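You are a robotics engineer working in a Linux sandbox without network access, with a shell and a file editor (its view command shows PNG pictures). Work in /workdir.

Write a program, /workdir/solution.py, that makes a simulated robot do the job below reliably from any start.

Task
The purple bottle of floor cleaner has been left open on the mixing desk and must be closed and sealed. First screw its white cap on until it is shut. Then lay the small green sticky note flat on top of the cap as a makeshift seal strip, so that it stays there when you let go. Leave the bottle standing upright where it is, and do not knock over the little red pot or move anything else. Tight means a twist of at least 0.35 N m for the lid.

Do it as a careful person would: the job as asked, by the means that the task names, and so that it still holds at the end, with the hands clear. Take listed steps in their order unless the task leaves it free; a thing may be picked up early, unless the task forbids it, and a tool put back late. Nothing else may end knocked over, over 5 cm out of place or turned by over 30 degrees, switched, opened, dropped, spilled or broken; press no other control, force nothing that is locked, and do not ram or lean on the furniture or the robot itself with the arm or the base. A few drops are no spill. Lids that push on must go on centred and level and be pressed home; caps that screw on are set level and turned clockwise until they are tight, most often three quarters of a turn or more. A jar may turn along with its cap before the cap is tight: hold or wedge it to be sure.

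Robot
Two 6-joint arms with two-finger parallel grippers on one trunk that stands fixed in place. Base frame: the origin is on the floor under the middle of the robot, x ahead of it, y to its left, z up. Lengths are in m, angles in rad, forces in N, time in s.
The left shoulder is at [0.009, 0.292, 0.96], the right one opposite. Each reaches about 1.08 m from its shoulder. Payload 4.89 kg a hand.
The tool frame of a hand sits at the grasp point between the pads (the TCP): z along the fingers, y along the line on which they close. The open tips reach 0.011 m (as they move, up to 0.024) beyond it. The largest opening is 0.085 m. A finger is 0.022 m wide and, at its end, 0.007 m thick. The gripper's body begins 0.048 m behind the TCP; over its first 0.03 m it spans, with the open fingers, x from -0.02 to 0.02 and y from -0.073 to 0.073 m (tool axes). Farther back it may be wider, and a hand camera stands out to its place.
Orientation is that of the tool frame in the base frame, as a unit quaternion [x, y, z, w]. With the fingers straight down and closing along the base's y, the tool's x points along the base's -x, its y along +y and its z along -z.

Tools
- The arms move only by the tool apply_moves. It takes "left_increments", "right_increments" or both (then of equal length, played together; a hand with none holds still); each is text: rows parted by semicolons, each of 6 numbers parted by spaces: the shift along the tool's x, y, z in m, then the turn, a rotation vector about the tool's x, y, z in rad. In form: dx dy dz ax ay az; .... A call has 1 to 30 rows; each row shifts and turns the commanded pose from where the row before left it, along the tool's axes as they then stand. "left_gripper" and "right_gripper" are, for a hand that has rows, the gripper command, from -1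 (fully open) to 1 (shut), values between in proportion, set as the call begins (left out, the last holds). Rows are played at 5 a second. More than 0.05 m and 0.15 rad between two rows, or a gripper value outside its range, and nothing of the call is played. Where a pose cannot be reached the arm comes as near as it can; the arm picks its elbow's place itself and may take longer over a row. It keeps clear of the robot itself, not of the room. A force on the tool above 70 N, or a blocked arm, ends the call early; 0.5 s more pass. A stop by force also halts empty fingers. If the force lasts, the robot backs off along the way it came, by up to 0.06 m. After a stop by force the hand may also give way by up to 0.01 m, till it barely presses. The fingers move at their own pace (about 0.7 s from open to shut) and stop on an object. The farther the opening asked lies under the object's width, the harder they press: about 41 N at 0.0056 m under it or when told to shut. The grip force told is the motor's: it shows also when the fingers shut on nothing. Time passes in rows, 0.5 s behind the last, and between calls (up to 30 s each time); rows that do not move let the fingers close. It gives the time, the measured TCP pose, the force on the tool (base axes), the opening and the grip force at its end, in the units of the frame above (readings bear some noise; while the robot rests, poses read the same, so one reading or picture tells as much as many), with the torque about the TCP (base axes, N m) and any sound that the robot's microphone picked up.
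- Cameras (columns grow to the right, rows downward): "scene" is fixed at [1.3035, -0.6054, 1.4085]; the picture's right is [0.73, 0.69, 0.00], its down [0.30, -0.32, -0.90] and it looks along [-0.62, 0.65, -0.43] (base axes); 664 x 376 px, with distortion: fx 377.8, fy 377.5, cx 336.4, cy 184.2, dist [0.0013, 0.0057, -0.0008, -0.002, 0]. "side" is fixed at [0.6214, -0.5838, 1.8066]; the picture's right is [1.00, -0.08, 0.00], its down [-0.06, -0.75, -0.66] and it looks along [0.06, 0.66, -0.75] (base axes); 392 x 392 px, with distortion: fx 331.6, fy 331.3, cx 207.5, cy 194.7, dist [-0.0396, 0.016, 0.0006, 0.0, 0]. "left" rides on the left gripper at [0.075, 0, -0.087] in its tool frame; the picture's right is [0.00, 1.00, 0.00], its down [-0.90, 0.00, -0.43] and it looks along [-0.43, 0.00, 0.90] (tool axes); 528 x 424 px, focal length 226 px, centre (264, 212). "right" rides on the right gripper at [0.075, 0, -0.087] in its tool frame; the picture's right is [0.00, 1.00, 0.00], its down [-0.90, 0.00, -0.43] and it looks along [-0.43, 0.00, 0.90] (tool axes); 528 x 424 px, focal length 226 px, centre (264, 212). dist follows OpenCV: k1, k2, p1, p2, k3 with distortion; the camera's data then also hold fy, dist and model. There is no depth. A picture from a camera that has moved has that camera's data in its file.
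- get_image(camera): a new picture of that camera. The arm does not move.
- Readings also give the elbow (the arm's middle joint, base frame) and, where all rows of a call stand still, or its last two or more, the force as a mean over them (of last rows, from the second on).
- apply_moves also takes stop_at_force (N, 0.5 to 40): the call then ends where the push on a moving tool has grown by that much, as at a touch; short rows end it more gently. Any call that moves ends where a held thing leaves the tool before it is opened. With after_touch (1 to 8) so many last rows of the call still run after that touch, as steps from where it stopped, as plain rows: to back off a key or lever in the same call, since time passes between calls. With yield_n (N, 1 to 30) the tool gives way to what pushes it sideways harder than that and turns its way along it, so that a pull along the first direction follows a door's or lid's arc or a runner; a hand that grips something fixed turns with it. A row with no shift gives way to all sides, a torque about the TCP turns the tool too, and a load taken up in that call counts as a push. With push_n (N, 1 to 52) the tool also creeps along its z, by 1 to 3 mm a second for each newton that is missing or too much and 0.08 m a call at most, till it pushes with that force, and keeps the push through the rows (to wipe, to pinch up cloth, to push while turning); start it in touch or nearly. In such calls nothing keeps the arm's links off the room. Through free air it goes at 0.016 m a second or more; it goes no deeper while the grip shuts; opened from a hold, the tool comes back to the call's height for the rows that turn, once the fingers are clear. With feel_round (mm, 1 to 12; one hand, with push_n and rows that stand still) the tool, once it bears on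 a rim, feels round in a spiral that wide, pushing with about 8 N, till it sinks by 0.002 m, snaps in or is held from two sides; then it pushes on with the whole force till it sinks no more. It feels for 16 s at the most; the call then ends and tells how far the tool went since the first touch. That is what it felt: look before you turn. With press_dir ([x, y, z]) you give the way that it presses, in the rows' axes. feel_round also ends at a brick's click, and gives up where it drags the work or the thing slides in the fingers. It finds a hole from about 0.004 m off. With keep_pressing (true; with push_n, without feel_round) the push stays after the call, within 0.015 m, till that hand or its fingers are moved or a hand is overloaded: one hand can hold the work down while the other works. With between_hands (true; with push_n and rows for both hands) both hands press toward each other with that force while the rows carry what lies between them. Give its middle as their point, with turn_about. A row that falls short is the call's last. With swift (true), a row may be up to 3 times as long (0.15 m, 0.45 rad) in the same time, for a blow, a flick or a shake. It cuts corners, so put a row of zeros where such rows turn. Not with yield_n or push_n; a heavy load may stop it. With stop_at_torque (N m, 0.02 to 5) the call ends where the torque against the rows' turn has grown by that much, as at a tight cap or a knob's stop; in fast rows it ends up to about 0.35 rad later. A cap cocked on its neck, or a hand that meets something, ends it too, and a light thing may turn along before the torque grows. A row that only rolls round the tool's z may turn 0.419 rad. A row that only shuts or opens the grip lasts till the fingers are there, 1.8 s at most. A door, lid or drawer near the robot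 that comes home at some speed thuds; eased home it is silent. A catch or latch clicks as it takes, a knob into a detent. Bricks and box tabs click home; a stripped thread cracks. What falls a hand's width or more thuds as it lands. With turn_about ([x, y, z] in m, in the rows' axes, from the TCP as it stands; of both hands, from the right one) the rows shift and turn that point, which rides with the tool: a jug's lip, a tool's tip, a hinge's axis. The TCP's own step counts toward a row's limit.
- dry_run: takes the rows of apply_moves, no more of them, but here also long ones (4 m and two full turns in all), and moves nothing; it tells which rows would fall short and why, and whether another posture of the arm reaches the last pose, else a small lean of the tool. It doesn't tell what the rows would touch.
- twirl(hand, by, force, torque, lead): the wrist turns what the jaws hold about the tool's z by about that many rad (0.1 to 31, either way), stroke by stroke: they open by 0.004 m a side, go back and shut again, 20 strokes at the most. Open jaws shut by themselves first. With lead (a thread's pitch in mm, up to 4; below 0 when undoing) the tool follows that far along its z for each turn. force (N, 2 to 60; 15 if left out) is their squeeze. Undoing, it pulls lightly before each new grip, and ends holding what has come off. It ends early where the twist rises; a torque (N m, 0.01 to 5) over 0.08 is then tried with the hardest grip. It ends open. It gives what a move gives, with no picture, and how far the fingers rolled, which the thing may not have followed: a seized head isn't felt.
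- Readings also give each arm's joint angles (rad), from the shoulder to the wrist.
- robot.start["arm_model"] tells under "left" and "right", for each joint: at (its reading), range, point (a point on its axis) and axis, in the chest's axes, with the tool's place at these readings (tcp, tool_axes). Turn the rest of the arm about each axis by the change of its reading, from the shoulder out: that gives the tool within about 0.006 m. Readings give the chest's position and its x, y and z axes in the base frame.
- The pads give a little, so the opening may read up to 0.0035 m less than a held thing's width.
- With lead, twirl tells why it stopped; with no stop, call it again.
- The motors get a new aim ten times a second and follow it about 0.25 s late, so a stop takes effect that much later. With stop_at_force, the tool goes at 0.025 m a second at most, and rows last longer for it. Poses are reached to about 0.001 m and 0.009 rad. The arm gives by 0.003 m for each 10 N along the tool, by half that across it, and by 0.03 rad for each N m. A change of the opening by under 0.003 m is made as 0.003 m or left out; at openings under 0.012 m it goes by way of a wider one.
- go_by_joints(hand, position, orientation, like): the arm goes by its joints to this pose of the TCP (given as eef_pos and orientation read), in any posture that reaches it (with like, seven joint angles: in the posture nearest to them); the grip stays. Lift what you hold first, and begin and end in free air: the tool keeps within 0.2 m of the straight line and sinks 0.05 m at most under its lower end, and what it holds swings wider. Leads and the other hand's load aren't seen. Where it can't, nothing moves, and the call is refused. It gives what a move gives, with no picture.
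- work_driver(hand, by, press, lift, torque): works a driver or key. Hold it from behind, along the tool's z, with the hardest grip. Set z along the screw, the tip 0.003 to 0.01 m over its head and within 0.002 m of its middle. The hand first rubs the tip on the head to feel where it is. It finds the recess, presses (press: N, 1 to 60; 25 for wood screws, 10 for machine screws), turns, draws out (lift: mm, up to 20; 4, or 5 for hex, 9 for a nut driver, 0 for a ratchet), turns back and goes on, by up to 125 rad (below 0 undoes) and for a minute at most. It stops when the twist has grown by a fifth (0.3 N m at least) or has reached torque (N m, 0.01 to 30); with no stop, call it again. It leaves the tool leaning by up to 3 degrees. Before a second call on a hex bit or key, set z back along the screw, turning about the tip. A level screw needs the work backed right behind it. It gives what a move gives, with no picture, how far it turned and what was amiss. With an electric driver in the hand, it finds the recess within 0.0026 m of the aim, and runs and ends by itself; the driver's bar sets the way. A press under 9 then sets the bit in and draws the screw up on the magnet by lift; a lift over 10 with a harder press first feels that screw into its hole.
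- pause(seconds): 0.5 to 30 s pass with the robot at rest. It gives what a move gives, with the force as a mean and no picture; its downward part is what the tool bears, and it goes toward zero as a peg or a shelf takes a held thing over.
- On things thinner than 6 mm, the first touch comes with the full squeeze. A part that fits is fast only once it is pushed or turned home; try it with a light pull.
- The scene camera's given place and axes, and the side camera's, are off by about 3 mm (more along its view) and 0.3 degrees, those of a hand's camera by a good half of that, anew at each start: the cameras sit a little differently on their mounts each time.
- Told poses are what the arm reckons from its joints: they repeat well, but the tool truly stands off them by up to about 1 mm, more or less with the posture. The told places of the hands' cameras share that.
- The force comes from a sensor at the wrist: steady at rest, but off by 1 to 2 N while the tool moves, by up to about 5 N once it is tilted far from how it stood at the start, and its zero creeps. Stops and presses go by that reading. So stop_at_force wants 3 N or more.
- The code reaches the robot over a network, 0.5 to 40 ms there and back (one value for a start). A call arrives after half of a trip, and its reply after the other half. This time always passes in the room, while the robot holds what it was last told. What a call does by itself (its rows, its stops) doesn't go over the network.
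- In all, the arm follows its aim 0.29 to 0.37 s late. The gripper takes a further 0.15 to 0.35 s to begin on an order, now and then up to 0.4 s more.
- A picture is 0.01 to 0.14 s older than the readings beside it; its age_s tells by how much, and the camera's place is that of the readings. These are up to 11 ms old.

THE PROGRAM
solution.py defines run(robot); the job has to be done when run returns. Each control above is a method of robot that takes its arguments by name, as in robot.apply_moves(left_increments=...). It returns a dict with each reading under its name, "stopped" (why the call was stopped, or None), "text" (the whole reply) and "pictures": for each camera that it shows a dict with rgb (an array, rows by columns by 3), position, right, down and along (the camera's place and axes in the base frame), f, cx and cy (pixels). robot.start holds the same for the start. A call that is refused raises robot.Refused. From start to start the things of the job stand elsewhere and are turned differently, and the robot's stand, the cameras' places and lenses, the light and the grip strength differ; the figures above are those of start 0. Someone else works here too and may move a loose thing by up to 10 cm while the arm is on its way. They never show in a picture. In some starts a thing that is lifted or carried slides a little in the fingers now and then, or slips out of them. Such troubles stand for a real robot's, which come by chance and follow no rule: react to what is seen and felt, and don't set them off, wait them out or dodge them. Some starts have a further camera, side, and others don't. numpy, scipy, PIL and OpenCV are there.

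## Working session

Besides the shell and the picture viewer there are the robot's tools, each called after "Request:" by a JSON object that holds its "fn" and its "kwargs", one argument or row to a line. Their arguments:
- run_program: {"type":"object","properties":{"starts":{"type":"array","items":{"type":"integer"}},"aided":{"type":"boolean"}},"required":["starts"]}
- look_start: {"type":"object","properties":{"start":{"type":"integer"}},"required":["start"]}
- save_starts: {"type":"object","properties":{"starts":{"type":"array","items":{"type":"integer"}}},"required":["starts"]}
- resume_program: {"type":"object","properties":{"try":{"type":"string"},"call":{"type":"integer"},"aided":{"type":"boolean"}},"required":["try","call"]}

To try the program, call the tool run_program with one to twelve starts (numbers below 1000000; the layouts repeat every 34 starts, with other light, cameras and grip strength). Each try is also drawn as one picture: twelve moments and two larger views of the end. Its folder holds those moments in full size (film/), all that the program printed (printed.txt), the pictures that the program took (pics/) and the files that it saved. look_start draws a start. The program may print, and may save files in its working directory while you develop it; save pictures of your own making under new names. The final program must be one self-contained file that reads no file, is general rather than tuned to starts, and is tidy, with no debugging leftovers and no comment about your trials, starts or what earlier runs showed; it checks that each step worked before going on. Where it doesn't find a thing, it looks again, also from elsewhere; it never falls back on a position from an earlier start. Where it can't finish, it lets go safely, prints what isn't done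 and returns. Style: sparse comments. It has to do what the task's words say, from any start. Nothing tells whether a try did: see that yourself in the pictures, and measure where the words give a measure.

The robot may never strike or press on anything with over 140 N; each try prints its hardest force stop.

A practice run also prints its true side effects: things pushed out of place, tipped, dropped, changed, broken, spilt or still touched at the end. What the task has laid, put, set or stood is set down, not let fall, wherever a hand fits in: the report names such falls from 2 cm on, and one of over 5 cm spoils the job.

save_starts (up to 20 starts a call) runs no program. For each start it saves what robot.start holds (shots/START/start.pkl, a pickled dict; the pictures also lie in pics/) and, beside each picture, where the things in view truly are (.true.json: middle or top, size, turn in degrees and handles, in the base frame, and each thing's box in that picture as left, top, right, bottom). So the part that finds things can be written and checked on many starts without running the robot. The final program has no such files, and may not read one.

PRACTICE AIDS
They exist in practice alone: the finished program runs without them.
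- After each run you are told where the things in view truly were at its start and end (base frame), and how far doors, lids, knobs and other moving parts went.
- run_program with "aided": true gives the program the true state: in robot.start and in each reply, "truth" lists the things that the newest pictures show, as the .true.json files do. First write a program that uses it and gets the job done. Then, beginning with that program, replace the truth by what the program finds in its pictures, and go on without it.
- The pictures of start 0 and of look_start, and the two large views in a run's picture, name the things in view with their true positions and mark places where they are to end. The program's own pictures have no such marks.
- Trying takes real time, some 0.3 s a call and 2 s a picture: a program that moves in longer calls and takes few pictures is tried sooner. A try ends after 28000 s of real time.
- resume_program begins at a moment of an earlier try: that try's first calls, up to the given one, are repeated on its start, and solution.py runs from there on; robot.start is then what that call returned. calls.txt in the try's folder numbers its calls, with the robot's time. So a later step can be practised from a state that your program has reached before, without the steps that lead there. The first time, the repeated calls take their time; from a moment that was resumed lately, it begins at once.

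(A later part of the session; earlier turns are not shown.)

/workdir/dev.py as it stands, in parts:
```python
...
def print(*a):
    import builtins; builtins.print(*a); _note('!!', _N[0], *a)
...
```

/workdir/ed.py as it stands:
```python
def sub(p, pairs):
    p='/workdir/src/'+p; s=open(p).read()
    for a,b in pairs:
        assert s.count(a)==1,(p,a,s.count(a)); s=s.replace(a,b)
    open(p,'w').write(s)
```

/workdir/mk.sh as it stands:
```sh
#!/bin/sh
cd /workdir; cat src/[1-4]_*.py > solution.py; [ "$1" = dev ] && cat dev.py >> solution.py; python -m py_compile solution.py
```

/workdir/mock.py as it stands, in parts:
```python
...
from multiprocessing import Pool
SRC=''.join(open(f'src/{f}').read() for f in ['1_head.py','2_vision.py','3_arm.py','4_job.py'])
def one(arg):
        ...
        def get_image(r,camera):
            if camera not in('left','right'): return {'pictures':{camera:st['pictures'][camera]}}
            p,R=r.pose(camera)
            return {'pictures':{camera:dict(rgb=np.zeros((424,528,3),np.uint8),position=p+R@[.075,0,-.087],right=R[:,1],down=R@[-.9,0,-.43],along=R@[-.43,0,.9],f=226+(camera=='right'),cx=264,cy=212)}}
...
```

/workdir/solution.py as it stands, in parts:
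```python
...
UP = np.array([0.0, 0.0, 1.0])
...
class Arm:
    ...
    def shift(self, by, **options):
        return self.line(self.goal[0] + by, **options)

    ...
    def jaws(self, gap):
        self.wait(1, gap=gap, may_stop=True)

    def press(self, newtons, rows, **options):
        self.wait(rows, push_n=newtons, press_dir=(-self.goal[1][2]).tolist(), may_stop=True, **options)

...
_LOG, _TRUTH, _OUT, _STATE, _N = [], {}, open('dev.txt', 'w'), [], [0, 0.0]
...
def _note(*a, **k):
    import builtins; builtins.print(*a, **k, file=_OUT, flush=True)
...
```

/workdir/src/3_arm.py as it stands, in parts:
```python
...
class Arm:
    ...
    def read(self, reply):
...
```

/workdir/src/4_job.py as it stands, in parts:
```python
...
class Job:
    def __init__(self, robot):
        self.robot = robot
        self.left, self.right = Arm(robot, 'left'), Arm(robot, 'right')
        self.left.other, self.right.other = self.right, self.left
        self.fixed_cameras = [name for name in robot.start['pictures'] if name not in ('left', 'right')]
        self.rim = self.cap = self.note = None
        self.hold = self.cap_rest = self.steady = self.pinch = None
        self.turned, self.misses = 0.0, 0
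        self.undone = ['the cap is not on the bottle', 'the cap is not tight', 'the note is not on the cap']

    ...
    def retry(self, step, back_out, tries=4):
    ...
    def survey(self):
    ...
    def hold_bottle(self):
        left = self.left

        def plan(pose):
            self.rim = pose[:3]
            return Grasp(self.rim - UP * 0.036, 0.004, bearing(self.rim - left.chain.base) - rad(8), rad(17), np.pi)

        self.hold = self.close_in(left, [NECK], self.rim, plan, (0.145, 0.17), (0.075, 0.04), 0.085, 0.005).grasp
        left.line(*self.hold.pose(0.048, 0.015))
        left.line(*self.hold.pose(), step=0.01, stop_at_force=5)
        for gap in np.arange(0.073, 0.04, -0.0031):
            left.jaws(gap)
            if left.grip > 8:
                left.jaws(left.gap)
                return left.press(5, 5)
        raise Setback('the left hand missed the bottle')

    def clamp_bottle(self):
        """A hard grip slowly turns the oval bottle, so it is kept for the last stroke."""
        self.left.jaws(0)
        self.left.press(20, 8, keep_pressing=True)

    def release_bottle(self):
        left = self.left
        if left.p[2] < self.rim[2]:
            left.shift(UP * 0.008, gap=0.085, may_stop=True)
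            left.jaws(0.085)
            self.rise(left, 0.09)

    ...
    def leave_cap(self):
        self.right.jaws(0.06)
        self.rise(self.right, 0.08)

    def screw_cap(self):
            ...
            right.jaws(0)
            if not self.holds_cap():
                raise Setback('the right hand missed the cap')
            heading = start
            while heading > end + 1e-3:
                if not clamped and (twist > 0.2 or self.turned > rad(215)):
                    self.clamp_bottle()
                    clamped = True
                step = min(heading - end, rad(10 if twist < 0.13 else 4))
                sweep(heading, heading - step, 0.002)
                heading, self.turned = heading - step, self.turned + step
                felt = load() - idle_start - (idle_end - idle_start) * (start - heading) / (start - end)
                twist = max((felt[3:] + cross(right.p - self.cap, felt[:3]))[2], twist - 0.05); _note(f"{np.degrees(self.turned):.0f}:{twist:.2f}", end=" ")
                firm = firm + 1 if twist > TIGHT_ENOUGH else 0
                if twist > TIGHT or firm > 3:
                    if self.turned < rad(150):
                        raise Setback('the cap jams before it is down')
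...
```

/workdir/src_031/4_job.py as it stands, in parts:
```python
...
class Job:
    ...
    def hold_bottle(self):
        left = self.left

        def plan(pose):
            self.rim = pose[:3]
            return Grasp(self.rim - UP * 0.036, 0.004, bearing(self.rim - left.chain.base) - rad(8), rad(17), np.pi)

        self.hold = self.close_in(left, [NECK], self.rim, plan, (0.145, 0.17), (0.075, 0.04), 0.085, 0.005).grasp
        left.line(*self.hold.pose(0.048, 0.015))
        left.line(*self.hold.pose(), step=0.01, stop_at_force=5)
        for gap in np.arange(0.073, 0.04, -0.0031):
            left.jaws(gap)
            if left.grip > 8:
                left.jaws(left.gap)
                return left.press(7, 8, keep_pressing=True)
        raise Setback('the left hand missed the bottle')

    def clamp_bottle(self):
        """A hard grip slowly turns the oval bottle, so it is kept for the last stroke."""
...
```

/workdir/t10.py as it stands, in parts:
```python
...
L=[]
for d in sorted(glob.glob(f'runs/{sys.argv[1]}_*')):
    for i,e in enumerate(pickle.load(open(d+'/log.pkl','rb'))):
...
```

Request:
{"fn": "run_program", "kwargs": {
  "starts": [65,63,64,41,42,50],
  "aided": true
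}}

```text
start 65: the program ran to its end; ended at 204 s after 139 calls; force stops 0; side effects: none; picture: runs/038_start65/film.png
truly, at the start (base frame, m): cleaner bottle middle [0.923, 0.063, 0.968], turned -149.0 degrees; sticky note middle [0.7, 0.148, 0.894], turned -45.0 degrees; lid middle [0.926, -0.106, 0.853], turned -45.0 degrees
truly, at the end (base frame, m): cleaner bottle middle [0.928, 0.06, 0.968], turned -169.0 degrees; sticky note middle [0.7, 0.148, 0.894], turned -45.0 degrees; lid middle [0.928, 0.06, 1.083], turned 31.0 degrees; controller record button middle [0.91, 0.251, 0.956], slid to -0.0 (shut 0.0, open 0.003); controller play button middle [0.89, 0.27, 0.956], slid to -0.0 (shut 0.0, open 0.003); jog wheel middle [0.919, 0.304, 0.986], turned to 0.0 degrees (shut 0.0, open 270.0); controller stop button middle [0.87, 0.29, 0.956], slid to -0.0 (shut 0.0, open 0.003); controller bounce button middle [0.968, 0.313, 1.007], slid to -0.0 (shut 0.0, open 0.003); controller rewind button middle [0.85, 0.31, 0.956], slid to -0.0 (shut 0.0, open 0.003); controller click button middle [0.948, 0.333, 1.007], slid to -0.0 (shut 0.0, open 0.003); controller loop button middle [0.928, 0.353, 1.007], slid to -0.0 (shut 0.0, open 0.003); controller undo button middle [0.986, 0.332, 1.023], slid to -0.0 (shut 0.0, open 0.003); master fader middle [0.828, 0.344, 0.965], slid to 0.0422 (shut 0.0, open 0.085); controller mark button middle [0.966, 0.351, 1.023], slid to -0.0 (shut 0.0, open 0.003); controller save button middle [0.947, 0.371, 1.023], slid to -0.0 (shut 0.0, open 0.003); reverb fader middle [0.798, 0.353, 0.956], slid to 0.0252 (shut 0.0, open 0.085)
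truly, parts that move: controller record button slides from 0 (shut) to 3 (open) mm: -0 at the start, -0 to -0 on the way, -0 at the end; controller play button slides from 0 (shut) to 3 (open) mm: -0 at the start, -0 to -0 on the way, -0 at the end; controller stop button slides from 0 (shut) to 3 (open) mm: -0 at the start, -0 to -0 on the way, -0 at the end; jog wheel turns from 0 (shut) to 270 (open) degrees: 0 at the start, 0 to 0 on the way, 0 at the end; controller rewind button slides from 0 (shut) to 3 (open) mm: -0 at the start, -0 to -0 on the way, -0 at the end; master fader slides from 0 (shut) to 85 (open) mm: 42.5 at the start, 42.2 to 42.5 on the way, 42.2 at the end; controller bounce button slides from 0 (shut) to 3 (open) mm: -0 at the start, -0 to -0 on the way, -0 at the end; controller click button slides from 0 (shut) to 3 (open) mm: -0 at the start, -0 to -0 on the way, -0 at the end

start 63: the program ran to its end; ended at 208 s after 140 calls; force stops 0; side effects: none; picture: runs/038_start63/film.png
truly, at the start (base frame, m): cleaner bottle middle [0.856, 0.006, 0.968], turned 93.0 degrees; sticky note middle [0.771, 0.149, 0.894], turned -45.0 degrees; lid middle [0.997, -0.106, 0.853], turned -45.0 degrees
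truly, at the end (base frame, m): cleaner bottle middle [0.861, 0.002, 0.968], turned 106.0 degrees; sticky note middle [0.771, 0.149, 0.894], turned -45.0 degrees; lid middle [0.861, 0.002, 1.084], turned 59.0 degrees; earplug pot middle [0.771, 0.149, 0.869], turned -45.0 degrees; controller play button middle [0.96, 0.271, 0.956], slid to -0.0 (shut 0.0, open 0.003); controller stop button middle [0.941, 0.291, 0.956], slid to -0.0 (shut 0.0, open 0.003); controller record button middle [0.98, 0.251, 0.956], slid to -0.0 (shut 0.0, open 0.003); controller rewind button middle [0.921, 0.31, 0.956], slid to -0.0 (shut 0.0, open 0.003); master fader middle [0.899, 0.344, 0.965], slid to 0.042 (shut 0.0, open 0.085); reverb fader middle [0.869, 0.353, 0.956], slid to 0.025 (shut 0.0, open 0.085); jog wheel middle [0.99, 0.305, 0.986], turned to 0.0 degrees (shut 0.0, open 270.0); backing fader middle [0.856, 0.379, 0.961], slid to 0.0352 (shut 0.0, open 0.085); vocal fader middle [0.84, 0.402, 0.965], slid to 0.042 (shut 0.0, open 0.085); controller click button middle [1.019, 0.334, 1.007], slid to -0.0 (shut 0.0, open 0.003); controller loop button middle [0.999, 0.354, 1.007], slid to -0.0 (shut 0.0, open 0.003); controller bounce button middle [1.039, 0.314, 1.007], slid to -0.0 (shut 0.0, open 0.003)
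truly, parts that move: controller stop button slides from 0 (shut) to 3 (open) mm: -0 at the start, -0 to -0 on the way, -0 at the end; controller rewind button slides from 0 (shut) to 3 (open) mm: -0 at the start, -0 to -0 on the way, -0 at the end; controller play button slides from 0 (shut) to 3 (open) mm: -0 at the start, -0 to -0 on the way, -0 at the end; master fader slides from 0 (shut) to 85 (open) mm: 42.5 at the start, 42 to 42.5 on the way, 42 at the end; reverb fader slides from 0 (shut) to 85 (open) mm: 25.5 at the start, 25 to 25.5 on the way, 25 at the end; controller record button slides from 0 (shut) to 3 (open) mm: -0 at the start, -0 to -0 on the way, -0 at the end; backing fader slides from 0 (shut) to 85 (open) mm: 35.7 at the start, 35.2 to 35.7 on the way, 35.2 at the end; jog wheel turns from 0 (shut) to 270 (open) degrees: 0 at the start, 0 to 0 on the way, 0 at the end

start 64: the program ran to its end; ended at 208 s after 143 calls; force stops 0; side effects: none; picture: runs/038_start64/film.png
truly, at the start (base frame, m): cleaner bottle middle [0.889, -0.11, 0.968], turned 22.0 degrees; sticky note middle [0.771, 0.078, 0.894], turned -45.0 degrees; lid middle [0.997, -0.177, 0.853], turned -45.0 degrees
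truly, at the end (base frame, m): cleaner bottle middle [0.892, -0.112, 0.968], turned -2.0 degrees; sticky note middle [0.771, 0.078, 0.894], turned -45.0 degrees; lid middle [0.892, -0.112, 1.083], turned 29.0 degrees; earplug pot middle [0.771, 0.078, 0.869], turned -45.0 degrees; controller record button middle [0.98, 0.18, 0.956], slid to -0.0 (shut 0.0, open 0.003); controller play button middle [0.961, 0.2, 0.956], slid to -0.0 (shut 0.0, open 0.003); controller stop button middle [0.941, 0.22, 0.956], slid to -0.0 (shut 0.0, open 0.003); controller rewind button middle [0.921, 0.239, 0.956], slid to -0.0 (shut 0.0, open 0.003); jog wheel middle [0.99, 0.234, 0.986], turned to 0.0 degrees (shut 0.0, open 270.0); master fader middle [0.899, 0.273, 0.965], slid to 0.042 (shut 0.0, open 0.085); reverb fader middle [0.869, 0.282, 0.956], slid to 0.025 (shut 0.0, open 0.085); controller bounce button middle [1.039, 0.243, 1.007], slid to -0.0 (shut 0.0, open 0.003); controller click button middle [1.019, 0.263, 1.007], slid to -0.0 (shut 0.0, open 0.003); controller loop button middle [0.999, 0.282, 1.007], slid to -0.0 (shut 0.0, open 0.003); backing fader middle [0.856, 0.308, 0.961], slid to 0.0352 (shut 0.0, open 0.085); controller undo button middle [1.057, 0.261, 1.023], slid to -0.0 (shut 0.0, open 0.003)
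truly, parts that move: controller play button slides from 0 (shut) to 3 (open) mm: -0 at the start, -0 to -0 on the way, -0 at the end; controller record button slides from 0 (shut) to 3 (open) mm: -0 at the start, -0 to -0 on the way, -0 at the end; controller stop button slides from 0 (shut) to 3 (open) mm: -0 at the start, -0 to -0 on the way, -0 at the end; controller rewind button slides from 0 (shut) to 3 (open) mm: -0 at the start, -0 to -0 on the way, -0 at the end; master fader slides from 0 (shut) to 85 (open) mm: 42.5 at the start, 42 to 42.5 on the way, 42 at the end; jog wheel turns from 0 (shut) to 270 (open) degrees: 0 at the start, 0 to 0 on the way, 0 at the end; reverb fader slides from 0 (shut) to 85 (open) mm: 25.5 at the start, 25 to 25.5 on the way, 25 at the end; backing fader slides from 0 (shut) to 85 (open) mm: 35.7 at the start, 35.2 to 35.7 on the way, 35.2 at the end

start 41: the program ran to its end; ended at 246 s after 160 calls; force stops 0; side effects: none; picture: runs/038_start41/film.png
truly, at the start (base frame, m): cleaner bottle middle [0.895, 0.163, 0.968], turned -146.0 degrees; sticky note middle [0.806, 0.113, 0.894], turned -45.0 degrees; lid middle [1.032, -0.141, 0.853], turned -45.0 degrees
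truly, at the end (base frame, m): cleaner bottle middle [0.887, 0.166, 0.968], turned 179.0 degrees; sticky note middle [0.806, 0.114, 0.894], turned -45.0 degrees; lid middle [0.888, 0.166, 1.083], turned 25.0 degrees; reverb fader middle [0.904, 0.318, 0.956], slid to 0.025 (shut 0.0, open 0.085); backing fader middle [0.891, 0.343, 0.961], slid to 0.0352 (shut 0.0, open 0.085); master fader middle [0.934, 0.308, 0.965], slid to 0.042 (shut 0.0, open 0.085); vocal fader middle [0.876, 0.367, 0.965], slid to 0.042 (shut 0.0, open 0.085); pad fader middle [0.854, 0.384, 0.962], slid to 0.0377 (shut 0.0, open 0.085); controller rewind button middle [0.956, 0.275, 0.956], slid to -0.0 (shut 0.0, open 0.003); keys fader middle [0.831, 0.399, 0.959], slid to 0.0318 (shut 0.0, open 0.085); reverb mute button middle [0.965, 0.378, 1.003], slid to -0.0 (shut 0.0, open 0.003); backing mute button middle [0.945, 0.397, 1.003], slid to -0.0 (shut 0.0, open 0.003); controller stop button middle [0.976, 0.255, 0.956], slid to -0.0 (shut 0.0, open 0.003); master mute button middle [0.984, 0.359, 1.003], slid to -0.0 (shut 0.0, open 0.003); vocal mute button middle [0.926, 0.417, 1.003], slid to -0.0 (shut 0.0, open 0.003); guitar fader middle [0.812, 0.42, 0.96], slid to 0.0335 (shut 0.0, open 0.085)
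truly, parts that move: vocal fader slides from 0 (shut) to 85 (open) mm: 42.5 at the start, 42 to 42.5 on the way, 42 at the end; backing fader slides from 0 (shut) to 85 (open) mm: 35.7 at the start, 35.2 to 35.7 on the way, 35.2 at the end; pad fader slides from 0 (shut) to 85 (open) mm: 38.2 at the start, 37.7 to 38.2 on the way, 37.7 at the end; reverb fader slides from 0 (shut) to 85 (open) mm: 25.5 at the start, 25 to 25.5 on the way, 25 at the end; keys fader slides from 0 (shut) to 85 (open) mm: 32.3 at the start, 31.8 to 32.3 on the way, 31.8 at the end; master fader slides from 0 (shut) to 85 (open) mm: 42.5 at the start, 42 to 42.5 on the way, 42 at the end; guitar fader slides from 0 (shut) to 85 (open) mm: 34 at the start, 33.5 to 34 on the way, 33.5 at the end; bass fader slides from 0 (shut) to 85 (open) mm: 42.5 at the start, 42.5 to 42.5 on the way, 42.5 at the end

start 42: the program ran to its end; ended at 202 s after 133 calls; force stops 0; side effects: none; picture: runs/038_start42/film.png
truly, at the start (base frame, m): cleaner bottle middle [0.88, -0.034, 0.968], turned 32.0 degrees; sticky note middle [0.735, 0.113, 0.894], turned -45.0 degrees; lid middle [0.962, -0.141, 0.853], turned -45.0 degrees; computer keyboard middle [0.572, 0.293, 0.851], turned -45.0 degrees
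truly, at the end (base frame, m): cleaner bottle middle [0.876, -0.034, 0.968], turned 27.0 degrees; sticky note middle [0.735, 0.113, 0.894], turned -45.0 degrees; lid middle [0.876, -0.034, 1.084], turned 69.0 degrees; controller record button middle [0.945, 0.215, 0.956], slid to -0.0 (shut 0.0, open 0.003); earplug pot middle [0.735, 0.113, 0.869], turned -45.0 degrees; controller play button middle [0.925, 0.235, 0.956], slid to -0.0 (shut 0.0, open 0.003); controller stop button middle [0.905, 0.255, 0.956], slid to -0.0 (shut 0.0, open 0.003); controller rewind button middle [0.886, 0.275, 0.956], slid to -0.0 (shut 0.0, open 0.003); jog wheel middle [0.955, 0.269, 0.986], turned to 0.0 degrees (shut 0.0, open 270.0); master fader middle [0.863, 0.309, 0.965], slid to 0.0421 (shut 0.0, open 0.085); reverb fader middle [0.834, 0.318, 0.956], slid to 0.0251 (shut 0.0, open 0.085); controller bounce button middle [1.003, 0.278, 1.007], slid to -0.0 (shut 0.0, open 0.003); controller click button middle [0.984, 0.298, 1.007], slid to -0.0 (shut 0.0, open 0.003); controller loop button middle [0.964, 0.318, 1.007], slid to -0.0 (shut 0.0, open 0.003); backing fader middle [0.82, 0.343, 0.961], slid to 0.0353 (shut 0.0, open 0.085); controller undo button middle [1.022, 0.296, 1.023], slid to -0.0 (shut 0.0, open 0.003)
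truly, parts that move: controller stop button slides from 0 (shut) to 3 (open) mm: -0 at the start, -0 to -0 on the way, -0 at the end; controller play button slides from 0 (shut) to 3 (open) mm: -0 at the start, -0 to -0 on the way, -0 at the end; controller rewind button slides from 0 (shut) to 3 (open) mm: -0 at the start, -0 to -0 on the way, -0 at the end; controller record button slides from 0 (shut) to 3 (open) mm: -0 at the start, -0 to -0 on the way, -0 at the end; master fader slides from 0 (shut) to 85 (open) mm: 42.5 at the start, 42.1 to 42.5 on the way, 42.1 at the end; reverb fader slides from 0 (shut) to 85 (open) mm: 25.5 at the start, 25.1 to 25.5 on the way, 25.1 at the end; jog wheel turns from 0 (shut) to 270 (open) degrees: 0 at the start, 0 to 0 on the way, 0 at the end; backing fader slides from 0 (shut) to 85 (open) mm: 35.7 at the start, 35.3 to 35.7 on the way, 35.3 at the end

start 50: the program ran to its end; ended at 274 s after 168 calls; force stops 0; side effects: none; picture: runs/038_start50/film.png
truly, at the start (base frame, m): cleaner bottle middle [0.946, 0.102, 0.968], turned 22.0 degrees; sticky note middle [0.771, 0.148, 0.894], turned -45.0 degrees; lid middle [0.997, -0.106, 0.853], turned -45.0 degrees
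truly, at the end (base frame, m): cleaner bottle middle [0.954, 0.097, 0.968], turned -9.0 degrees; sticky note middle [0.771, 0.148, 0.894], turned -45.0 degrees; lid middle [0.954, 0.097, 1.083], turned 23.0 degrees; controller play button middle [0.961, 0.271, 0.956], slid to -0.0 (shut 0.0, open 0.003); controller stop button middle [0.941, 0.29, 0.956], slid to -0.0 (shut 0.0, open 0.003); controller record button middle [0.98, 0.251, 0.956], slid to -0.0 (shut 0.0, open 0.003); jog wheel middle [0.99, 0.304, 0.986], turned to 0.0 degrees (shut 0.0, open 270.0); controller rewind button middle [0.921, 0.31, 0.956], slid to -0.0 (shut 0.0, open 0.003); master fader middle [0.899, 0.344, 0.964], slid to 0.0419 (shut 0.0, open 0.085); reverb fader middle [0.869, 0.353, 0.956], slid to 0.0249 (shut 0.0, open 0.085); controller click button middle [1.019, 0.333, 1.007], slid to -0.0 (shut 0.0, open 0.003); controller loop button middle [0.999, 0.353, 1.007], slid to -0.0 (shut 0.0, open 0.003); controller bounce button middle [1.039, 0.314, 1.007], slid to -0.0 (shut 0.0, open 0.003); master mute button middle [0.949, 0.394, 1.003], slid to -0.0 (shut 0.0, open 0.003); backing fader middle [0.856, 0.379, 0.961], slid to 0.0351 (shut 0.0, open 0.085); controller mark button middle [1.037, 0.352, 1.023], slid to -0.0 (shut 0.0, open 0.003)
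truly, parts that move: controller stop button slides from 0 (shut) to 3 (open) mm: -0 at the start, -0 to -0 on the way, -0 at the end; controller rewind button slides from 0 (shut) to 3 (open) mm: -0 at the start, -0 to -0 on the way, -0 at the end; master fader slides from 0 (shut) to 85 (open) mm: 42.5 at the start, 41.9 to 42.5 on the way, 41.9 at the end; controller play button slides from 0 (shut) to 3 (open) mm: -0 at the start, -0 to -0 on the way, -0 at the end; reverb fader slides from 0 (shut) to 85 (open) mm: 25.5 at the start, 24.9 to 25.5 on the way, 24.9 at the end; controller record button slides from 0 (shut) to 3 (open) mm: -0 at the start, -0 to -0 on the way, -0 at the end; jog wheel turns from 0 (shut) to 270 (open) degrees: 0 at the start, 0 to 0 on the way, 0 at the end; backing fader slides from 0 (shut) to 85 (open) mm: 35.7 at the start, 35.1 to 35.7 on the way, 35.1 at the end
```

```bash
cd /workdir && cat > by.py <<'E'
import sys,re,glob
for d in sorted(glob.glob(f'runs/{sys.argv[1]}_*')):
    T=open(d+'/dev.txt').read(); out=[]
    for m in re.finditer(r' b(-?\d+)\.0|> (put_cap_on|screw_cap|clamp_bottle|leave_cap) c\d+ t(\d+) Lgap (\S+).*?FL \[.*? +(\S+) *\]|END.*?yaw.: (-?\d+)|(\d+):(-?\d\.\d\d)',T):
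        if m[1]: x=m[1]
        elif m[2]: x=f'|{m[2][:5]} g{m[4]} f{m[5]}|'
        elif m[6]: x='END '+m[6]
        else:
            if not any('clamp' in o for o in out): continue
            x=f'{m[7]}:{m[8][1:] if m[8][0]=="0" else m[8]}'
        if not out or out[-1]!=x: out.append(x)
    print(d[5:],' '.join(out))
E
python by.py 038; python by.py 035_start50 2>/dev/null; sed -i 's/{sys.argv\[1\]}_\*/{sys.argv[1]}*/' by.py; python by.py 035_start50; python by.py 031_start7
```

```text
038_start41 -146 |put_c g66.6 f5.3| -147 -148 -149 |screw g65.6 f1.4| -149 -150 -152 -153 -154 -156 -157 |clamp g66.0 f1.5| 234:-0.04 238:-0.03 -164 248:.06 258:.01 268:.11 272:.10 -166 282:.43 286:.42 290:.40 294:.50 298:.45 302:.40 306:.62 |leave g49.6 f20.2| END 179
038_start42 32 |put_c g60.4 f3.2| 31 30 29 |screw g56.4 f-1.1| 29 27 26 |clamp g58.8 f-1.4| 220:-0.00 26 230:.16 234:.14 238:.09 248:.40 252:1.18 |leave g39.9 f20.3| END 27
038_start50 22 |put_c g66.9 f3.5| 21 20 19 16 |screw g65.9 f1.4| 16 15 13 11 8 |clamp g65.3 f0.1| 224:.05 6 234:.04 244:.04 254:.23 256:.18 4 260:.20 264:.23 268:.36 272:.54 276:.49 280:.46 284:.41 288:.48 -8 292:.61 |leave g56.0 f18.9| END -9
038_start63 93 |put_c g61.9 f4.8| 106 107 |screw g61.7 f0.5| 107 106 |clamp g61.7 f0.5| 220:.07 106 230:.05 240:.16 244:.11 254:.33 258:.39 262:.53 264:.54 106 268:.55 272:.67 |leave g60.7 f20.4| END 106
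038_start64 22 |put_c g70.8 f3.4| 20 19 |screw g71.3 f-0.3| 19 18 17 16 |clamp g69.7 f-0.7| 220:-0.04 14 230:.02 240:-0.01 250:.10 260:.26 264:.32 12 268:.32 272:.47 276:.42 280:.40 284:.41 288:.52 292:.47 296:.50 300:.46 |leave g62.1 f19.2| END -2
038_start65 -149 |put_c g70.9 f5.6| -156 |screw g69.1 f1.3| -156 -157 -158 |clamp g69.1 f1.7| 220:.08 -163 230:.03 240:.02 250:.06 260:.18 264:.29 -164 268:.38 272:.39 276:.51 280:.50 284:.51 288:.46 |leave g56.5 f20.6| END -169
035_start50 22 |put_c g66.9 f6.| 21 20 |screw g66.9 f7.7| 20 19 18 |clamp g67.8 f6.6| 102:.17 17 106:.12 116:.09 126:.04 136:.02 17 146:.13 156:.08 166:.07 170:.02 16 180:.18 184:.17 188:.12 198:.07 204:.02 15 214:-0.03 224:.13 234:.08 238:.03 15 248:.04 258:.41 262:.48 266:.43 270:.38 272:.34 11 276:.41 280:.54 284:.67 |leave g65.3 f20.1| 9
031_start7 -146 |put_c g62.8 f6.8| -147 |screw g62.0 f7.6| -148 -149 -150 -151 |clamp g61.6 f7.| 110:.11 120:.31 124:.26 128:.21 -151 132:.16 136:.11 146:.06 156:.06 160:.10 -152 170:.06 180:.01 190:.09 192:.08 -152 202:.06 212:.14 216:.09 224:.08 -152 234:.13 244:.25 248:.23 252:.34 256:.56 |leave g60.0 f19.1| -153
```

```bash
cd /workdir && python - <<'E'
from ed import sub
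sub('4_job.py',[("""                return left.press(5, 5)
""","""                left.press(7, 8, keep_pressing=True)
                self.pressing_at = left.p
                return
"""),
("""    def clamp_bottle(self):
""","""    def ease_hold(self):
        \"\"\"Ends the press once the hand sinks, since the oval bottle is then turning away under it.\"\"\"
        if self.pressing_at is not None and self.left.p[2] < self.pressing_at[2] - 0.003:
            self.pressing_at = None; _note('eased', end=' ')
            self.left.shift(UP * 0.0005)

    def clamp_bottle(self):
"""),
("""        self.left.jaws(0)
        self.left.press(20""","""        self.pressing_at = None
        self.left.jaws(0)
        self.left.press(20"""),
("""        self.hold = self.cap_rest = self.steady = self.pinch = None""","""        self.hold = self.pressing_at = self.cap_rest = self.steady = self.pinch = None"""),
("""                step = min(heading - end,""","""                self.ease_hold(); _note('z%.0f' % (1000 * (self.left.p[2] - self.hold.point[2])), end=' ')
                step = min(heading - end,"""),
])
E
./mk.sh dev; cat > early.py <<'E'
def _run(robot):
    j = Job(robot); j.survey(); j.hold_bottle(); j.retry(j.put_cap_on, j.set_cap_aside, tries=15); j.screw_cap(); j.leave_cap(); j.release_bottle(); robot.get_image(camera='scene')
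    _note('END', _TRUTH['cleaner bottle'])
E
cat early.py >> solution.py; sed -i "s/|(\\\\d+):(-?\\\\d\\\\.\\\\d\\\\d)'/|(\\\\d+):(-?\\\\d\\\\.\\\\d\\\\d)|(eased|z-?\\\\d+ )'/; s/        elif m\[6\]/        elif m[9]:\n            x=m[9].strip()\n            if x in out: continue\n        elif m[6]/" by.py; python by.py 038_start42
```

```text
038_start42 32 |put_c g60.4 f3.2| 31 30 29 |screw g56.4 f-1.1| 29 27 26 |clamp g58.8 f-1.4| 220:-0.00 26 230:.16 234:.14 238:.09 248:.40 252:1.18 |leave g39.9 f20.3| END 27
```

Request:
{"fn": "run_program", "kwargs": {
  "starts": [65,63,64,41,42,50],
  "aided": true
}}

```text
start 65: the program crashed; ended at 82 s after 53 calls; force stops 0; side effects: floor cleaner is still touched; floor cleaner/cap is still touched; picture: runs/039_start65/film.png
truly, at the start (base frame, m): cleaner bottle middle [0.923, 0.063, 0.968], turned -149.0 degrees; sticky note middle [0.7, 0.148, 0.894], turned -45.0 degrees; lid middle [0.926, -0.106, 0.853], turned -45.0 degrees
truly, at the end (base frame, m): cleaner bottle middle [0.925, 0.061, 0.968], turned -158.0 degrees; sticky note middle [0.7, 0.148, 0.894], turned -45.0 degrees; lid middle [0.925, 0.062, 1.087], turned -47.0 degrees; controller record button middle [0.91, 0.251, 0.956], slid to -0.0 (shut 0.0, open 0.003); keypad dim button middle [1.036, 0.155, 0.902], slid to -0.0 (shut 0.0, open 0.003); keypad mono button middle [1.055, 0.129, 0.902], slid to -0.0 (shut 0.0, open 0.003); keypad talk button middle [1.018, 0.181, 0.902], slid to -0.0 (shut 0.0, open 0.003); keypad cue button middle [1.019, 0.143, 0.875], slid to -0.0 (shut 0.0, open 0.003); keypad slate button middle [1.038, 0.117, 0.875], slid to -0.0 (shut 0.0, open 0.003); keypad lamp button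 middle [1.001, 0.169, 0.875], slid to -0.0 (shut 0.0, open 0.003); keypad sub button middle [1.073, 0.103, 0.902], slid to -0.0 (shut 0.0, open 0.003); keypad mute button middle [1.056, 0.091, 0.875], slid to -0.0 (shut 0.0, open 0.003); controller play button middle [0.89, 0.27, 0.956], slid to -0.0 (shut 0.0, open 0.003); talkback keypad middle [1.052, 0.146, 0.881], turned -55.0 degrees; controller stop button middle [0.87, 0.29, 0.956], slid to -0.0 (shut 0.0, open 0.003); jog wheel middle [0.919, 0.304, 0.986], turned to 0.0 degrees (shut 0.0, open 270.0)
truly, parts that move: controller record button slides from 0 (shut) to 3 (open) mm: -0 at the start, -0 to -0 on the way, -0 at the end; controller play button slides from 0 (shut) to 3 (open) mm: -0 at the start, -0 to -0 on the way, -0 at the end; controller stop button slides from 0 (shut) to 3 (open) mm: -0 at the start, -0 to -0 on the way, -0 at the end; jog wheel turns from 0 (shut) to 270 (open) degrees: 0 at the start, 0 to 0 on the way, 0 at the end; controller rewind button slides from 0 (shut) to 3 (open) mm: -0 at the start, -0 to -0 on the way, -0 at the end; master fader slides from 0 (shut) to 85 (open) mm: 42.5 at the start, 42.5 to 42.5 on the way, 42.5 at the end; controller bounce button slides from 0 (shut) to 3 (open) mm: -0 at the start, -0 to -0 on the way, -0 at the end; controller click button slides from 0 (shut) to 3 (open) mm: -0 at the start, -0 to -0 on the way, -0 at the end
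Traceback (most recent call last):
  File "solution.py", line 1081, in run
    try: _run(_Proxy(robot))
         ~~~~^^^^^^^^^^^^^^^
  File "solution.py", line 1085, in _run
    j = Job(robot); j.survey(); j.hold_bottle(); j.retry(j.put_cap_on, j.set_cap_aside, tries=15); j.screw_cap(); j.leave_cap(); j.release_bottle(); robot.get_image(camera='scene')
                                                                                                   ~~~~~~~~~~~^^
  File "solution.py", line 1071, in g
    return f(j, *a)
  File "solution.py", line 848, in screw_cap
    self.ease_hold(); _note('z%.0f' % (1000 * (self.left.p[2] - self.hold.point[2])), end=' ')
    ~~~~~~~~~~~~~~^^
  File "solution.py", line 633, in ease_hold
    self.left.shift(UP * 0.0005)
    ~~~~~~~~~~~~~~~^^^^^^^^^^^^^
  File "solution.py", line 427, in shift
    return self.line(self.goal[0] + by, **options)
           ~~~~~~~~~^^^^^^^^^^^^^^^^^^^^^^^^^^^^^^
  File "solution.py", line 424, in line
    return self.play(poses + poses[-1:] * rest, **options)
           ~~~~~~~~~^^^^^^^^^^^^^^^^^^^^^^^^^^^^^^^^^^^^^^
  File "solution.py", line 411, in play
    raise Setback(f'the {self.side} hand {trouble}')
<run_path>.Setback: the left hand stopped in row 1 (left hand): the held thing left the tool; the commanded pose is now the measured one

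start 63: the program ran to its end; ended at 201 s after 132 calls; force stops 0; side effects: none; picture: runs/039_start63/film.png
truly, at the start (base frame, m): cleaner bottle middle [0.856, 0.006, 0.968], turned 93.0 degrees; sticky note middle [0.771, 0.149, 0.894], turned -45.0 degrees; lid middle [0.997, -0.106, 0.853], turned -45.0 degrees
truly, at the end (base frame, m): cleaner bottle middle [0.86, 0.004, 0.968], turned 107.0 degrees; sticky note middle [0.771, 0.149, 0.894], turned -45.0 degrees; lid middle [0.86, 0.004, 1.084], turned 66.0 degrees; earplug pot middle [0.771, 0.149, 0.869], turned -45.0 degrees; controller play button middle [0.96, 0.271, 0.956], slid to -0.0 (shut 0.0, open 0.003); controller stop button middle [0.941, 0.291, 0.956], slid to -0.0 (shut 0.0, open 0.003); controller record button middle [0.98, 0.251, 0.956], slid to -0.0 (shut 0.0, open 0.003); controller rewind button middle [0.921, 0.31, 0.956], slid to -0.0 (shut 0.0, open 0.003); master fader middle [0.899, 0.344, 0.965], slid to 0.0421 (shut 0.0, open 0.085); reverb fader middle [0.869, 0.353, 0.956], slid to 0.0251 (shut 0.0, open 0.085); jog wheel middle [0.99, 0.305, 0.986], turned to 0.0 degrees (shut 0.0, open 270.0); backing fader middle [0.856, 0.379, 0.961], slid to 0.0353 (shut 0.0, open 0.085); vocal fader middle [0.84, 0.402, 0.965], slid to 0.0421 (shut 0.0, open 0.085); controller click button middle [1.019, 0.334, 1.007], slid to -0.0 (shut 0.0, open 0.003); controller loop button middle [0.999, 0.354, 1.007], slid to -0.0 (shut 0.0, open 0.003); controller bounce button middle [1.039, 0.314, 1.007], slid to -0.0 (shut 0.0, open 0.003)
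truly, parts that move: controller stop button slides from 0 (shut) to 3 (open) mm: -0 at the start, -0 to -0 on the way, -0 at the end; controller rewind button slides from 0 (shut) to 3 (open) mm: -0 at the start, -0 to -0 on the way, -0 at the end; controller play button slides from 0 (shut) to 3 (open) mm: -0 at the start, -0 to -0 on the way, -0 at the end; master fader slides from 0 (shut) to 85 (open) mm: 42.5 at the start, 42.1 to 42.5 on the way, 42.1 at the end; reverb fader slides from 0 (shut) to 85 (open) mm: 25.5 at the start, 25.1 to 25.5 on the way, 25.1 at the end; controller record button slides from 0 (shut) to 3 (open) mm: -0 at the start, -0 to -0 on the way, -0 at the end; backing fader slides from 0 (shut) to 85 (open) mm: 35.7 at the start, 35.3 to 35.7 on the way, 35.3 at the end; jog wheel turns from 0 (shut) to 270 (open) degrees: 0 at the start, 0 to 0 on the way, 0 at the end

start 64: the program ran to its end; ended at 206 s after 137 calls; force stops 0; side effects: none; picture: runs/039_start64/film.png
truly, at the start (base frame, m): cleaner bottle middle [0.889, -0.11, 0.968], turned 22.0 degrees; sticky note middle [0.771, 0.078, 0.894], turned -45.0 degrees; lid middle [0.997, -0.177, 0.853], turned -45.0 degrees
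truly, at the end (base frame, m): cleaner bottle middle [0.886, -0.109, 0.968], turned 20.0 degrees; sticky note middle [0.77, 0.078, 0.894], turned -45.0 degrees; lid middle [0.886, -0.109, 1.084], turned 57.0 degrees; earplug pot middle [0.77, 0.078, 0.869], turned -45.0 degrees; controller record button middle [0.98, 0.18, 0.956], slid to -0.0 (shut 0.0, open 0.003); controller play button middle [0.961, 0.2, 0.956], slid to -0.0 (shut 0.0, open 0.003); controller stop button middle [0.941, 0.22, 0.956], slid to -0.0 (shut 0.0, open 0.003); controller rewind button middle [0.921, 0.239, 0.956], slid to -0.0 (shut 0.0, open 0.003); jog wheel middle [0.99, 0.234, 0.986], turned to 0.0 degrees (shut 0.0, open 270.0); master fader middle [0.899, 0.273, 0.965], slid to 0.042 (shut 0.0, open 0.085); reverb fader middle [0.869, 0.282, 0.956], slid to 0.025 (shut 0.0, open 0.085); controller bounce button middle [1.039, 0.243, 1.007], slid to -0.0 (shut 0.0, open 0.003); controller click button middle [1.019, 0.263, 1.007], slid to -0.0 (shut 0.0, open 0.003); controller loop button middle [0.999, 0.282, 1.007], slid to -0.0 (shut 0.0, open 0.003); backing fader middle [0.856, 0.308, 0.961], slid to 0.0352 (shut 0.0, open 0.085); controller undo button middle [1.057, 0.261, 1.023], slid to -0.0 (shut 0.0, open 0.003)
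truly, parts that move: controller play button slides from 0 (shut) to 3 (open) mm: -0 at the start, -0 to -0 on the way, -0 at the end; controller record button slides from 0 (shut) to 3 (open) mm: -0 at the start, -0 to -0 on the way, -0 at the end; controller stop button slides from 0 (shut) to 3 (open) mm: -0 at the start, -0 to -0 on the way, -0 at the end; controller rewind button slides from 0 (shut) to 3 (open) mm: -0 at the start, -0 to -0 on the way, -0 at the end; master fader slides from 0 (shut) to 85 (open) mm: 42.5 at the start, 42 to 42.5 on the way, 42 at the end; jog wheel turns from 0 (shut) to 270 (open) degrees: 0 at the start, 0 to 0 on the way, 0 at the end; reverb fader slides from 0 (shut) to 85 (open) mm: 25.5 at the start, 25 to 25.5 on the way, 25 at the end; backing fader slides from 0 (shut) to 85 (open) mm: 35.7 at the start, 35.2 to 35.7 on the way, 35.2 at the end

start 41: the program ran to its end; ended at 232 s after 147 calls; force stops 0; side effects: none; picture: runs/039_start41/film.png
truly, at the start (base frame, m): cleaner bottle middle [0.895, 0.163, 0.968], turned -146.0 degrees; sticky note middle [0.806, 0.113, 0.894], turned -45.0 degrees; lid middle [1.032, -0.141, 0.853], turned -45.0 degrees
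truly, at the end (base frame, m): cleaner bottle middle [0.891, 0.162, 0.968], turned -154.0 degrees; sticky note middle [0.806, 0.113, 0.894], turned -45.0 degrees; lid middle [0.891, 0.162, 1.084], turned 61.0 degrees; reverb fader middle [0.904, 0.318, 0.956], slid to 0.025 (shut 0.0, open 0.085); backing fader middle [0.891, 0.343, 0.961], slid to 0.0352 (shut 0.0, open 0.085); master fader middle [0.934, 0.308, 0.965], slid to 0.042 (shut 0.0, open 0.085); vocal fader middle [0.876, 0.367, 0.965], slid to 0.042 (shut 0.0, open 0.085); pad fader middle [0.854, 0.384, 0.962], slid to 0.0377 (shut 0.0, open 0.085); controller rewind button middle [0.956, 0.275, 0.956], slid to -0.0 (shut 0.0, open 0.003); keys fader middle [0.831, 0.399, 0.959], slid to 0.0318 (shut 0.0, open 0.085); reverb mute button middle [0.965, 0.378, 1.003], slid to -0.0 (shut 0.0, open 0.003); backing mute button middle [0.945, 0.397, 1.003], slid to -0.0 (shut 0.0, open 0.003); controller stop button middle [0.976, 0.255, 0.956], slid to -0.0 (shut 0.0, open 0.003); master mute button middle [0.984, 0.359, 1.003], slid to -0.0 (shut 0.0, open 0.003); vocal mute button middle [0.926, 0.417, 1.003], slid to -0.0 (shut 0.0, open 0.003); guitar fader middle [0.812, 0.42, 0.96], slid to 0.0335 (shut 0.0, open 0.085)
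truly, parts that move: backing fader slides from 0 (shut) to 85 (open) mm: 35.7 at the start, 35.2 to 35.7 on the way, 35.2 at the end; vocal fader slides from 0 (shut) to 85 (open) mm: 42.5 at the start, 42 to 42.5 on the way, 42 at the end; pad fader slides from 0 (shut) to 85 (open) mm: 38.2 at the start, 37.7 to 38.2 on the way, 37.7 at the end; reverb fader slides from 0 (shut) to 85 (open) mm: 25.5 at the start, 25 to 25.5 on the way, 25 at the end; keys fader slides from 0 (shut) to 85 (open) mm: 32.3 at the start, 31.8 to 32.3 on the way, 31.8 at the end; master fader slides from 0 (shut) to 85 (open) mm: 42.5 at the start, 42 to 42.5 on the way, 42 at the end; guitar fader slides from 0 (shut) to 85 (open) mm: 34 at the start, 33.5 to 34 on the way, 33.5 at the end; bass fader slides from 0 (shut) to 85 (open) mm: 42.5 at the start, 42.5 to 42.5 on the way, 42.5 at the end

start 42: the program ran to its end; ended at 227 s after 147 calls; force stops 0; side effects: none; picture: runs/039_start42/film.png
truly, at the start (base frame, m): cleaner bottle middle [0.88, -0.034, 0.968], turned 32.0 degrees; sticky note middle [0.735, 0.113, 0.894], turned -45.0 degrees; lid middle [0.962, -0.141, 0.853], turned -45.0 degrees; computer keyboard middle [0.572, 0.293, 0.851], turned -45.0 degrees
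truly, at the end (base frame, m): cleaner bottle middle [0.868, -0.027, 0.968], turned -3.0 degrees; sticky note middle [0.735, 0.114, 0.894], turned -45.0 degrees; lid middle [0.868, -0.027, 1.083], turned 14.0 degrees; controller record button middle [0.945, 0.215, 0.956], slid to -0.0 (shut 0.0, open 0.003); controller play button middle [0.925, 0.235, 0.956], slid to -0.0 (shut 0.0, open 0.003); earplug pot middle [0.735, 0.114, 0.869], turned -45.0 degrees; controller stop button middle [0.905, 0.255, 0.956], slid to -0.0 (shut 0.0, open 0.003); controller rewind button middle [0.886, 0.275, 0.956], slid to -0.0 (shut 0.0, open 0.003); jog wheel middle [0.955, 0.269, 0.986], turned to 0.0 degrees (shut 0.0, open 270.0); master fader middle [0.863, 0.308, 0.965], slid to 0.042 (shut 0.0, open 0.085); reverb fader middle [0.834, 0.318, 0.956], slid to 0.025 (shut 0.0, open 0.085); controller bounce button middle [1.003, 0.278, 1.007], slid to -0.0 (shut 0.0, open 0.003); controller click button middle [0.984, 0.298, 1.007], slid to -0.0 (shut 0.0, open 0.003); controller loop button middle [0.964, 0.318, 1.007], slid to -0.0 (shut 0.0, open 0.003); backing fader middle [0.82, 0.343, 0.961], slid to 0.0352 (shut 0.0, open 0.085); controller undo button middle [1.022, 0.296, 1.023], slid to -0.0 (shut 0.0, open 0.003)
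truly, parts that move: controller stop button slides from 0 (shut) to 3 (open) mm: -0 at the start, -0 to -0 on the way, -0 at the end; controller play button slides from 0 (shut) to 3 (open) mm: -0 at the start, -0 to -0 on the way, -0 at the end; controller rewind button slides from 0 (shut) to 3 (open) mm: -0 at the start, -0 to -0 on the way, -0 at the end; controller record button slides from 0 (shut) to 3 (open) mm: -0 at the start, -0 to -0 on the way, -0 at the end; master fader slides from 0 (shut) to 85 (open) mm: 42.5 at the start, 42 to 42.5 on the way, 42 at the end; reverb fader slides from 0 (shut) to 85 (open) mm: 25.5 at the start, 25 to 25.5 on the way, 25 at the end; jog wheel turns from 0 (shut) to 270 (open) degrees: 0 at the start, 0 to 0 on the way, 0 at the end; backing fader slides from 0 (shut) to 85 (open) mm: 35.7 at the start, 35.2 to 35.7 on the way, 35.2 at the end

start 50: the program ran to its end; ended at 235 s after 155 calls; force stops 0; side effects: none; picture: runs/039_start50/film.png
truly, at the start (base frame, m): cleaner bottle middle [0.946, 0.102, 0.968], turned 22.0 degrees; sticky note middle [0.771, 0.148, 0.894], turned -45.0 degrees; lid middle [0.997, -0.106, 0.853], turned -45.0 degrees
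truly, at the end (base frame, m): cleaner bottle middle [0.945, 0.1, 0.968], turned 10.0 degrees; sticky note middle [0.771, 0.149, 0.894], turned -45.0 degrees; lid middle [0.945, 0.1, 1.084], turned 43.0 degrees; controller play button middle [0.961, 0.271, 0.956], slid to -0.0 (shut 0.0, open 0.003); controller stop button middle [0.941, 0.29, 0.956], slid to -0.0 (shut 0.0, open 0.003); controller record button middle [0.98, 0.251, 0.956], slid to -0.0 (shut 0.0, open 0.003); controller rewind button middle [0.921, 0.31, 0.956], slid to -0.0 (shut 0.0, open 0.003); jog wheel middle [0.99, 0.304, 0.986], turned to 0.0 degrees (shut 0.0, open 270.0); master fader middle [0.899, 0.344, 0.965], slid to 0.042 (shut 0.0, open 0.085); reverb fader middle [0.869, 0.353, 0.956], slid to 0.025 (shut 0.0, open 0.085); controller click button middle [1.019, 0.333, 1.007], slid to -0.0 (shut 0.0, open 0.003); controller loop button middle [0.999, 0.353, 1.007], slid to -0.0 (shut 0.0, open 0.003); controller bounce button middle [1.039, 0.314, 1.007], slid to -0.0 (shut 0.0, open 0.003); master mute button middle [0.949, 0.394, 1.003], slid to -0.0 (shut 0.0, open 0.003); backing fader middle [0.856, 0.379, 0.961], slid to 0.0352 (shut 0.0, open 0.085); controller mark button middle [1.037, 0.352, 1.023], slid to -0.0 (shut 0.0, open 0.003)
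truly, parts that move: controller stop button slides from 0 (shut) to 3 (open) mm: -0 at the start, -0 to -0 on the way, -0 at the end; controller rewind button slides from 0 (shut) to 3 (open) mm: -0 at the start, -0 to -0 on the way, -0 at the end; controller play button slides from 0 (shut) to 3 (open) mm: -0 at the start, -0 to -0 on the way, -0 at the end; master fader slides from 0 (shut) to 85 (open) mm: 42.5 at the start, 42 to 42.5 on the way, 42 at the end; reverb fader slides from 0 (shut) to 85 (open) mm: 25.5 at the start, 25 to 25.5 on the way, 25 at the end; controller record button slides from 0 (shut) to 3 (open) mm: -0 at the start, -0 to -0 on the way, -0 at the end; jog wheel turns from 0 (shut) to 270 (open) degrees: 0 at the start, 0 to 0 on the way, 0 at the end; backing fader slides from 0 (shut) to 85 (open) mm: 35.7 at the start, 35.2 to 35.7 on the way, 35.2 at the end
```

```bash
cd /workdir && python by.py 039
```

```text
039_start41 -146 |put_c g66.3 f5.9| -147 |screw g66.6 f7.| -147 z1 z3 z-1 z-0 -149 z0 -151 eased z-2 -152 -153 |clamp g66.6 f9.| 232:-0.03 242:.09 252:.14 256:.20 259:.28 -153 263:.46 267:.47 271:.58 |leave g65.6 f21.| END -154
039_start42 32 |put_c g67.2 f5.9| 32 31 |screw g68.0 f7.5| 31 z2 z3 30 z0 28 z1 27 eased z-0 |clamp g68.0 f10.3| 220:-0.10 26 230:-0.05 240:.02 250:-0.03 260:.18 264:.13 24 274:.13 z4 284:.14 z5 288:.16 z6 292:.15 296:.22 300:.31 z7 304:.35 308:.80 |leave g51.2 f21.2| END -3
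039_start50 22 |put_c g67.2 f5.5| 21 |screw g66.6 f7.| 20 eased z-3 z-4 19 18 17 15 z-7 z-6 14 |clamp g67.5 f3.8| 228:-0.03 231:-0.03 13 241:.08 251:.13 261:.33 264:.40 11 268:.43 272:.63 |leave g66.6 f20.4| END 10
039_start63 93 |put_c g63.6 f5.5| 104 105 106 |screw g64.1 f7.5| 106 z-3 z-2 106 107 |clamp g63.6 f7.5| 220:.05 107 230:-0.00 240:.12 250:.29 254:.34 258:.44 262:.61 |leave g63.6 f19.6| END 107
039_start64 22 |put_c g70.4 f5.8| 21 |screw g71.3 f7.1| 21 z-0 21 z-1 21 |clamp g71.5 f6.7| 220:.10 20 230:.10 240:.11 250:.18 254:.29 258:.37 262:.44 264:.53 20 268:.57 |leave g71.5 f20.4| END 20
039_start65 -149 |put_c g68.0 f6.4| -154 -155 |screw g67.3 f7.3| -155 eased
```

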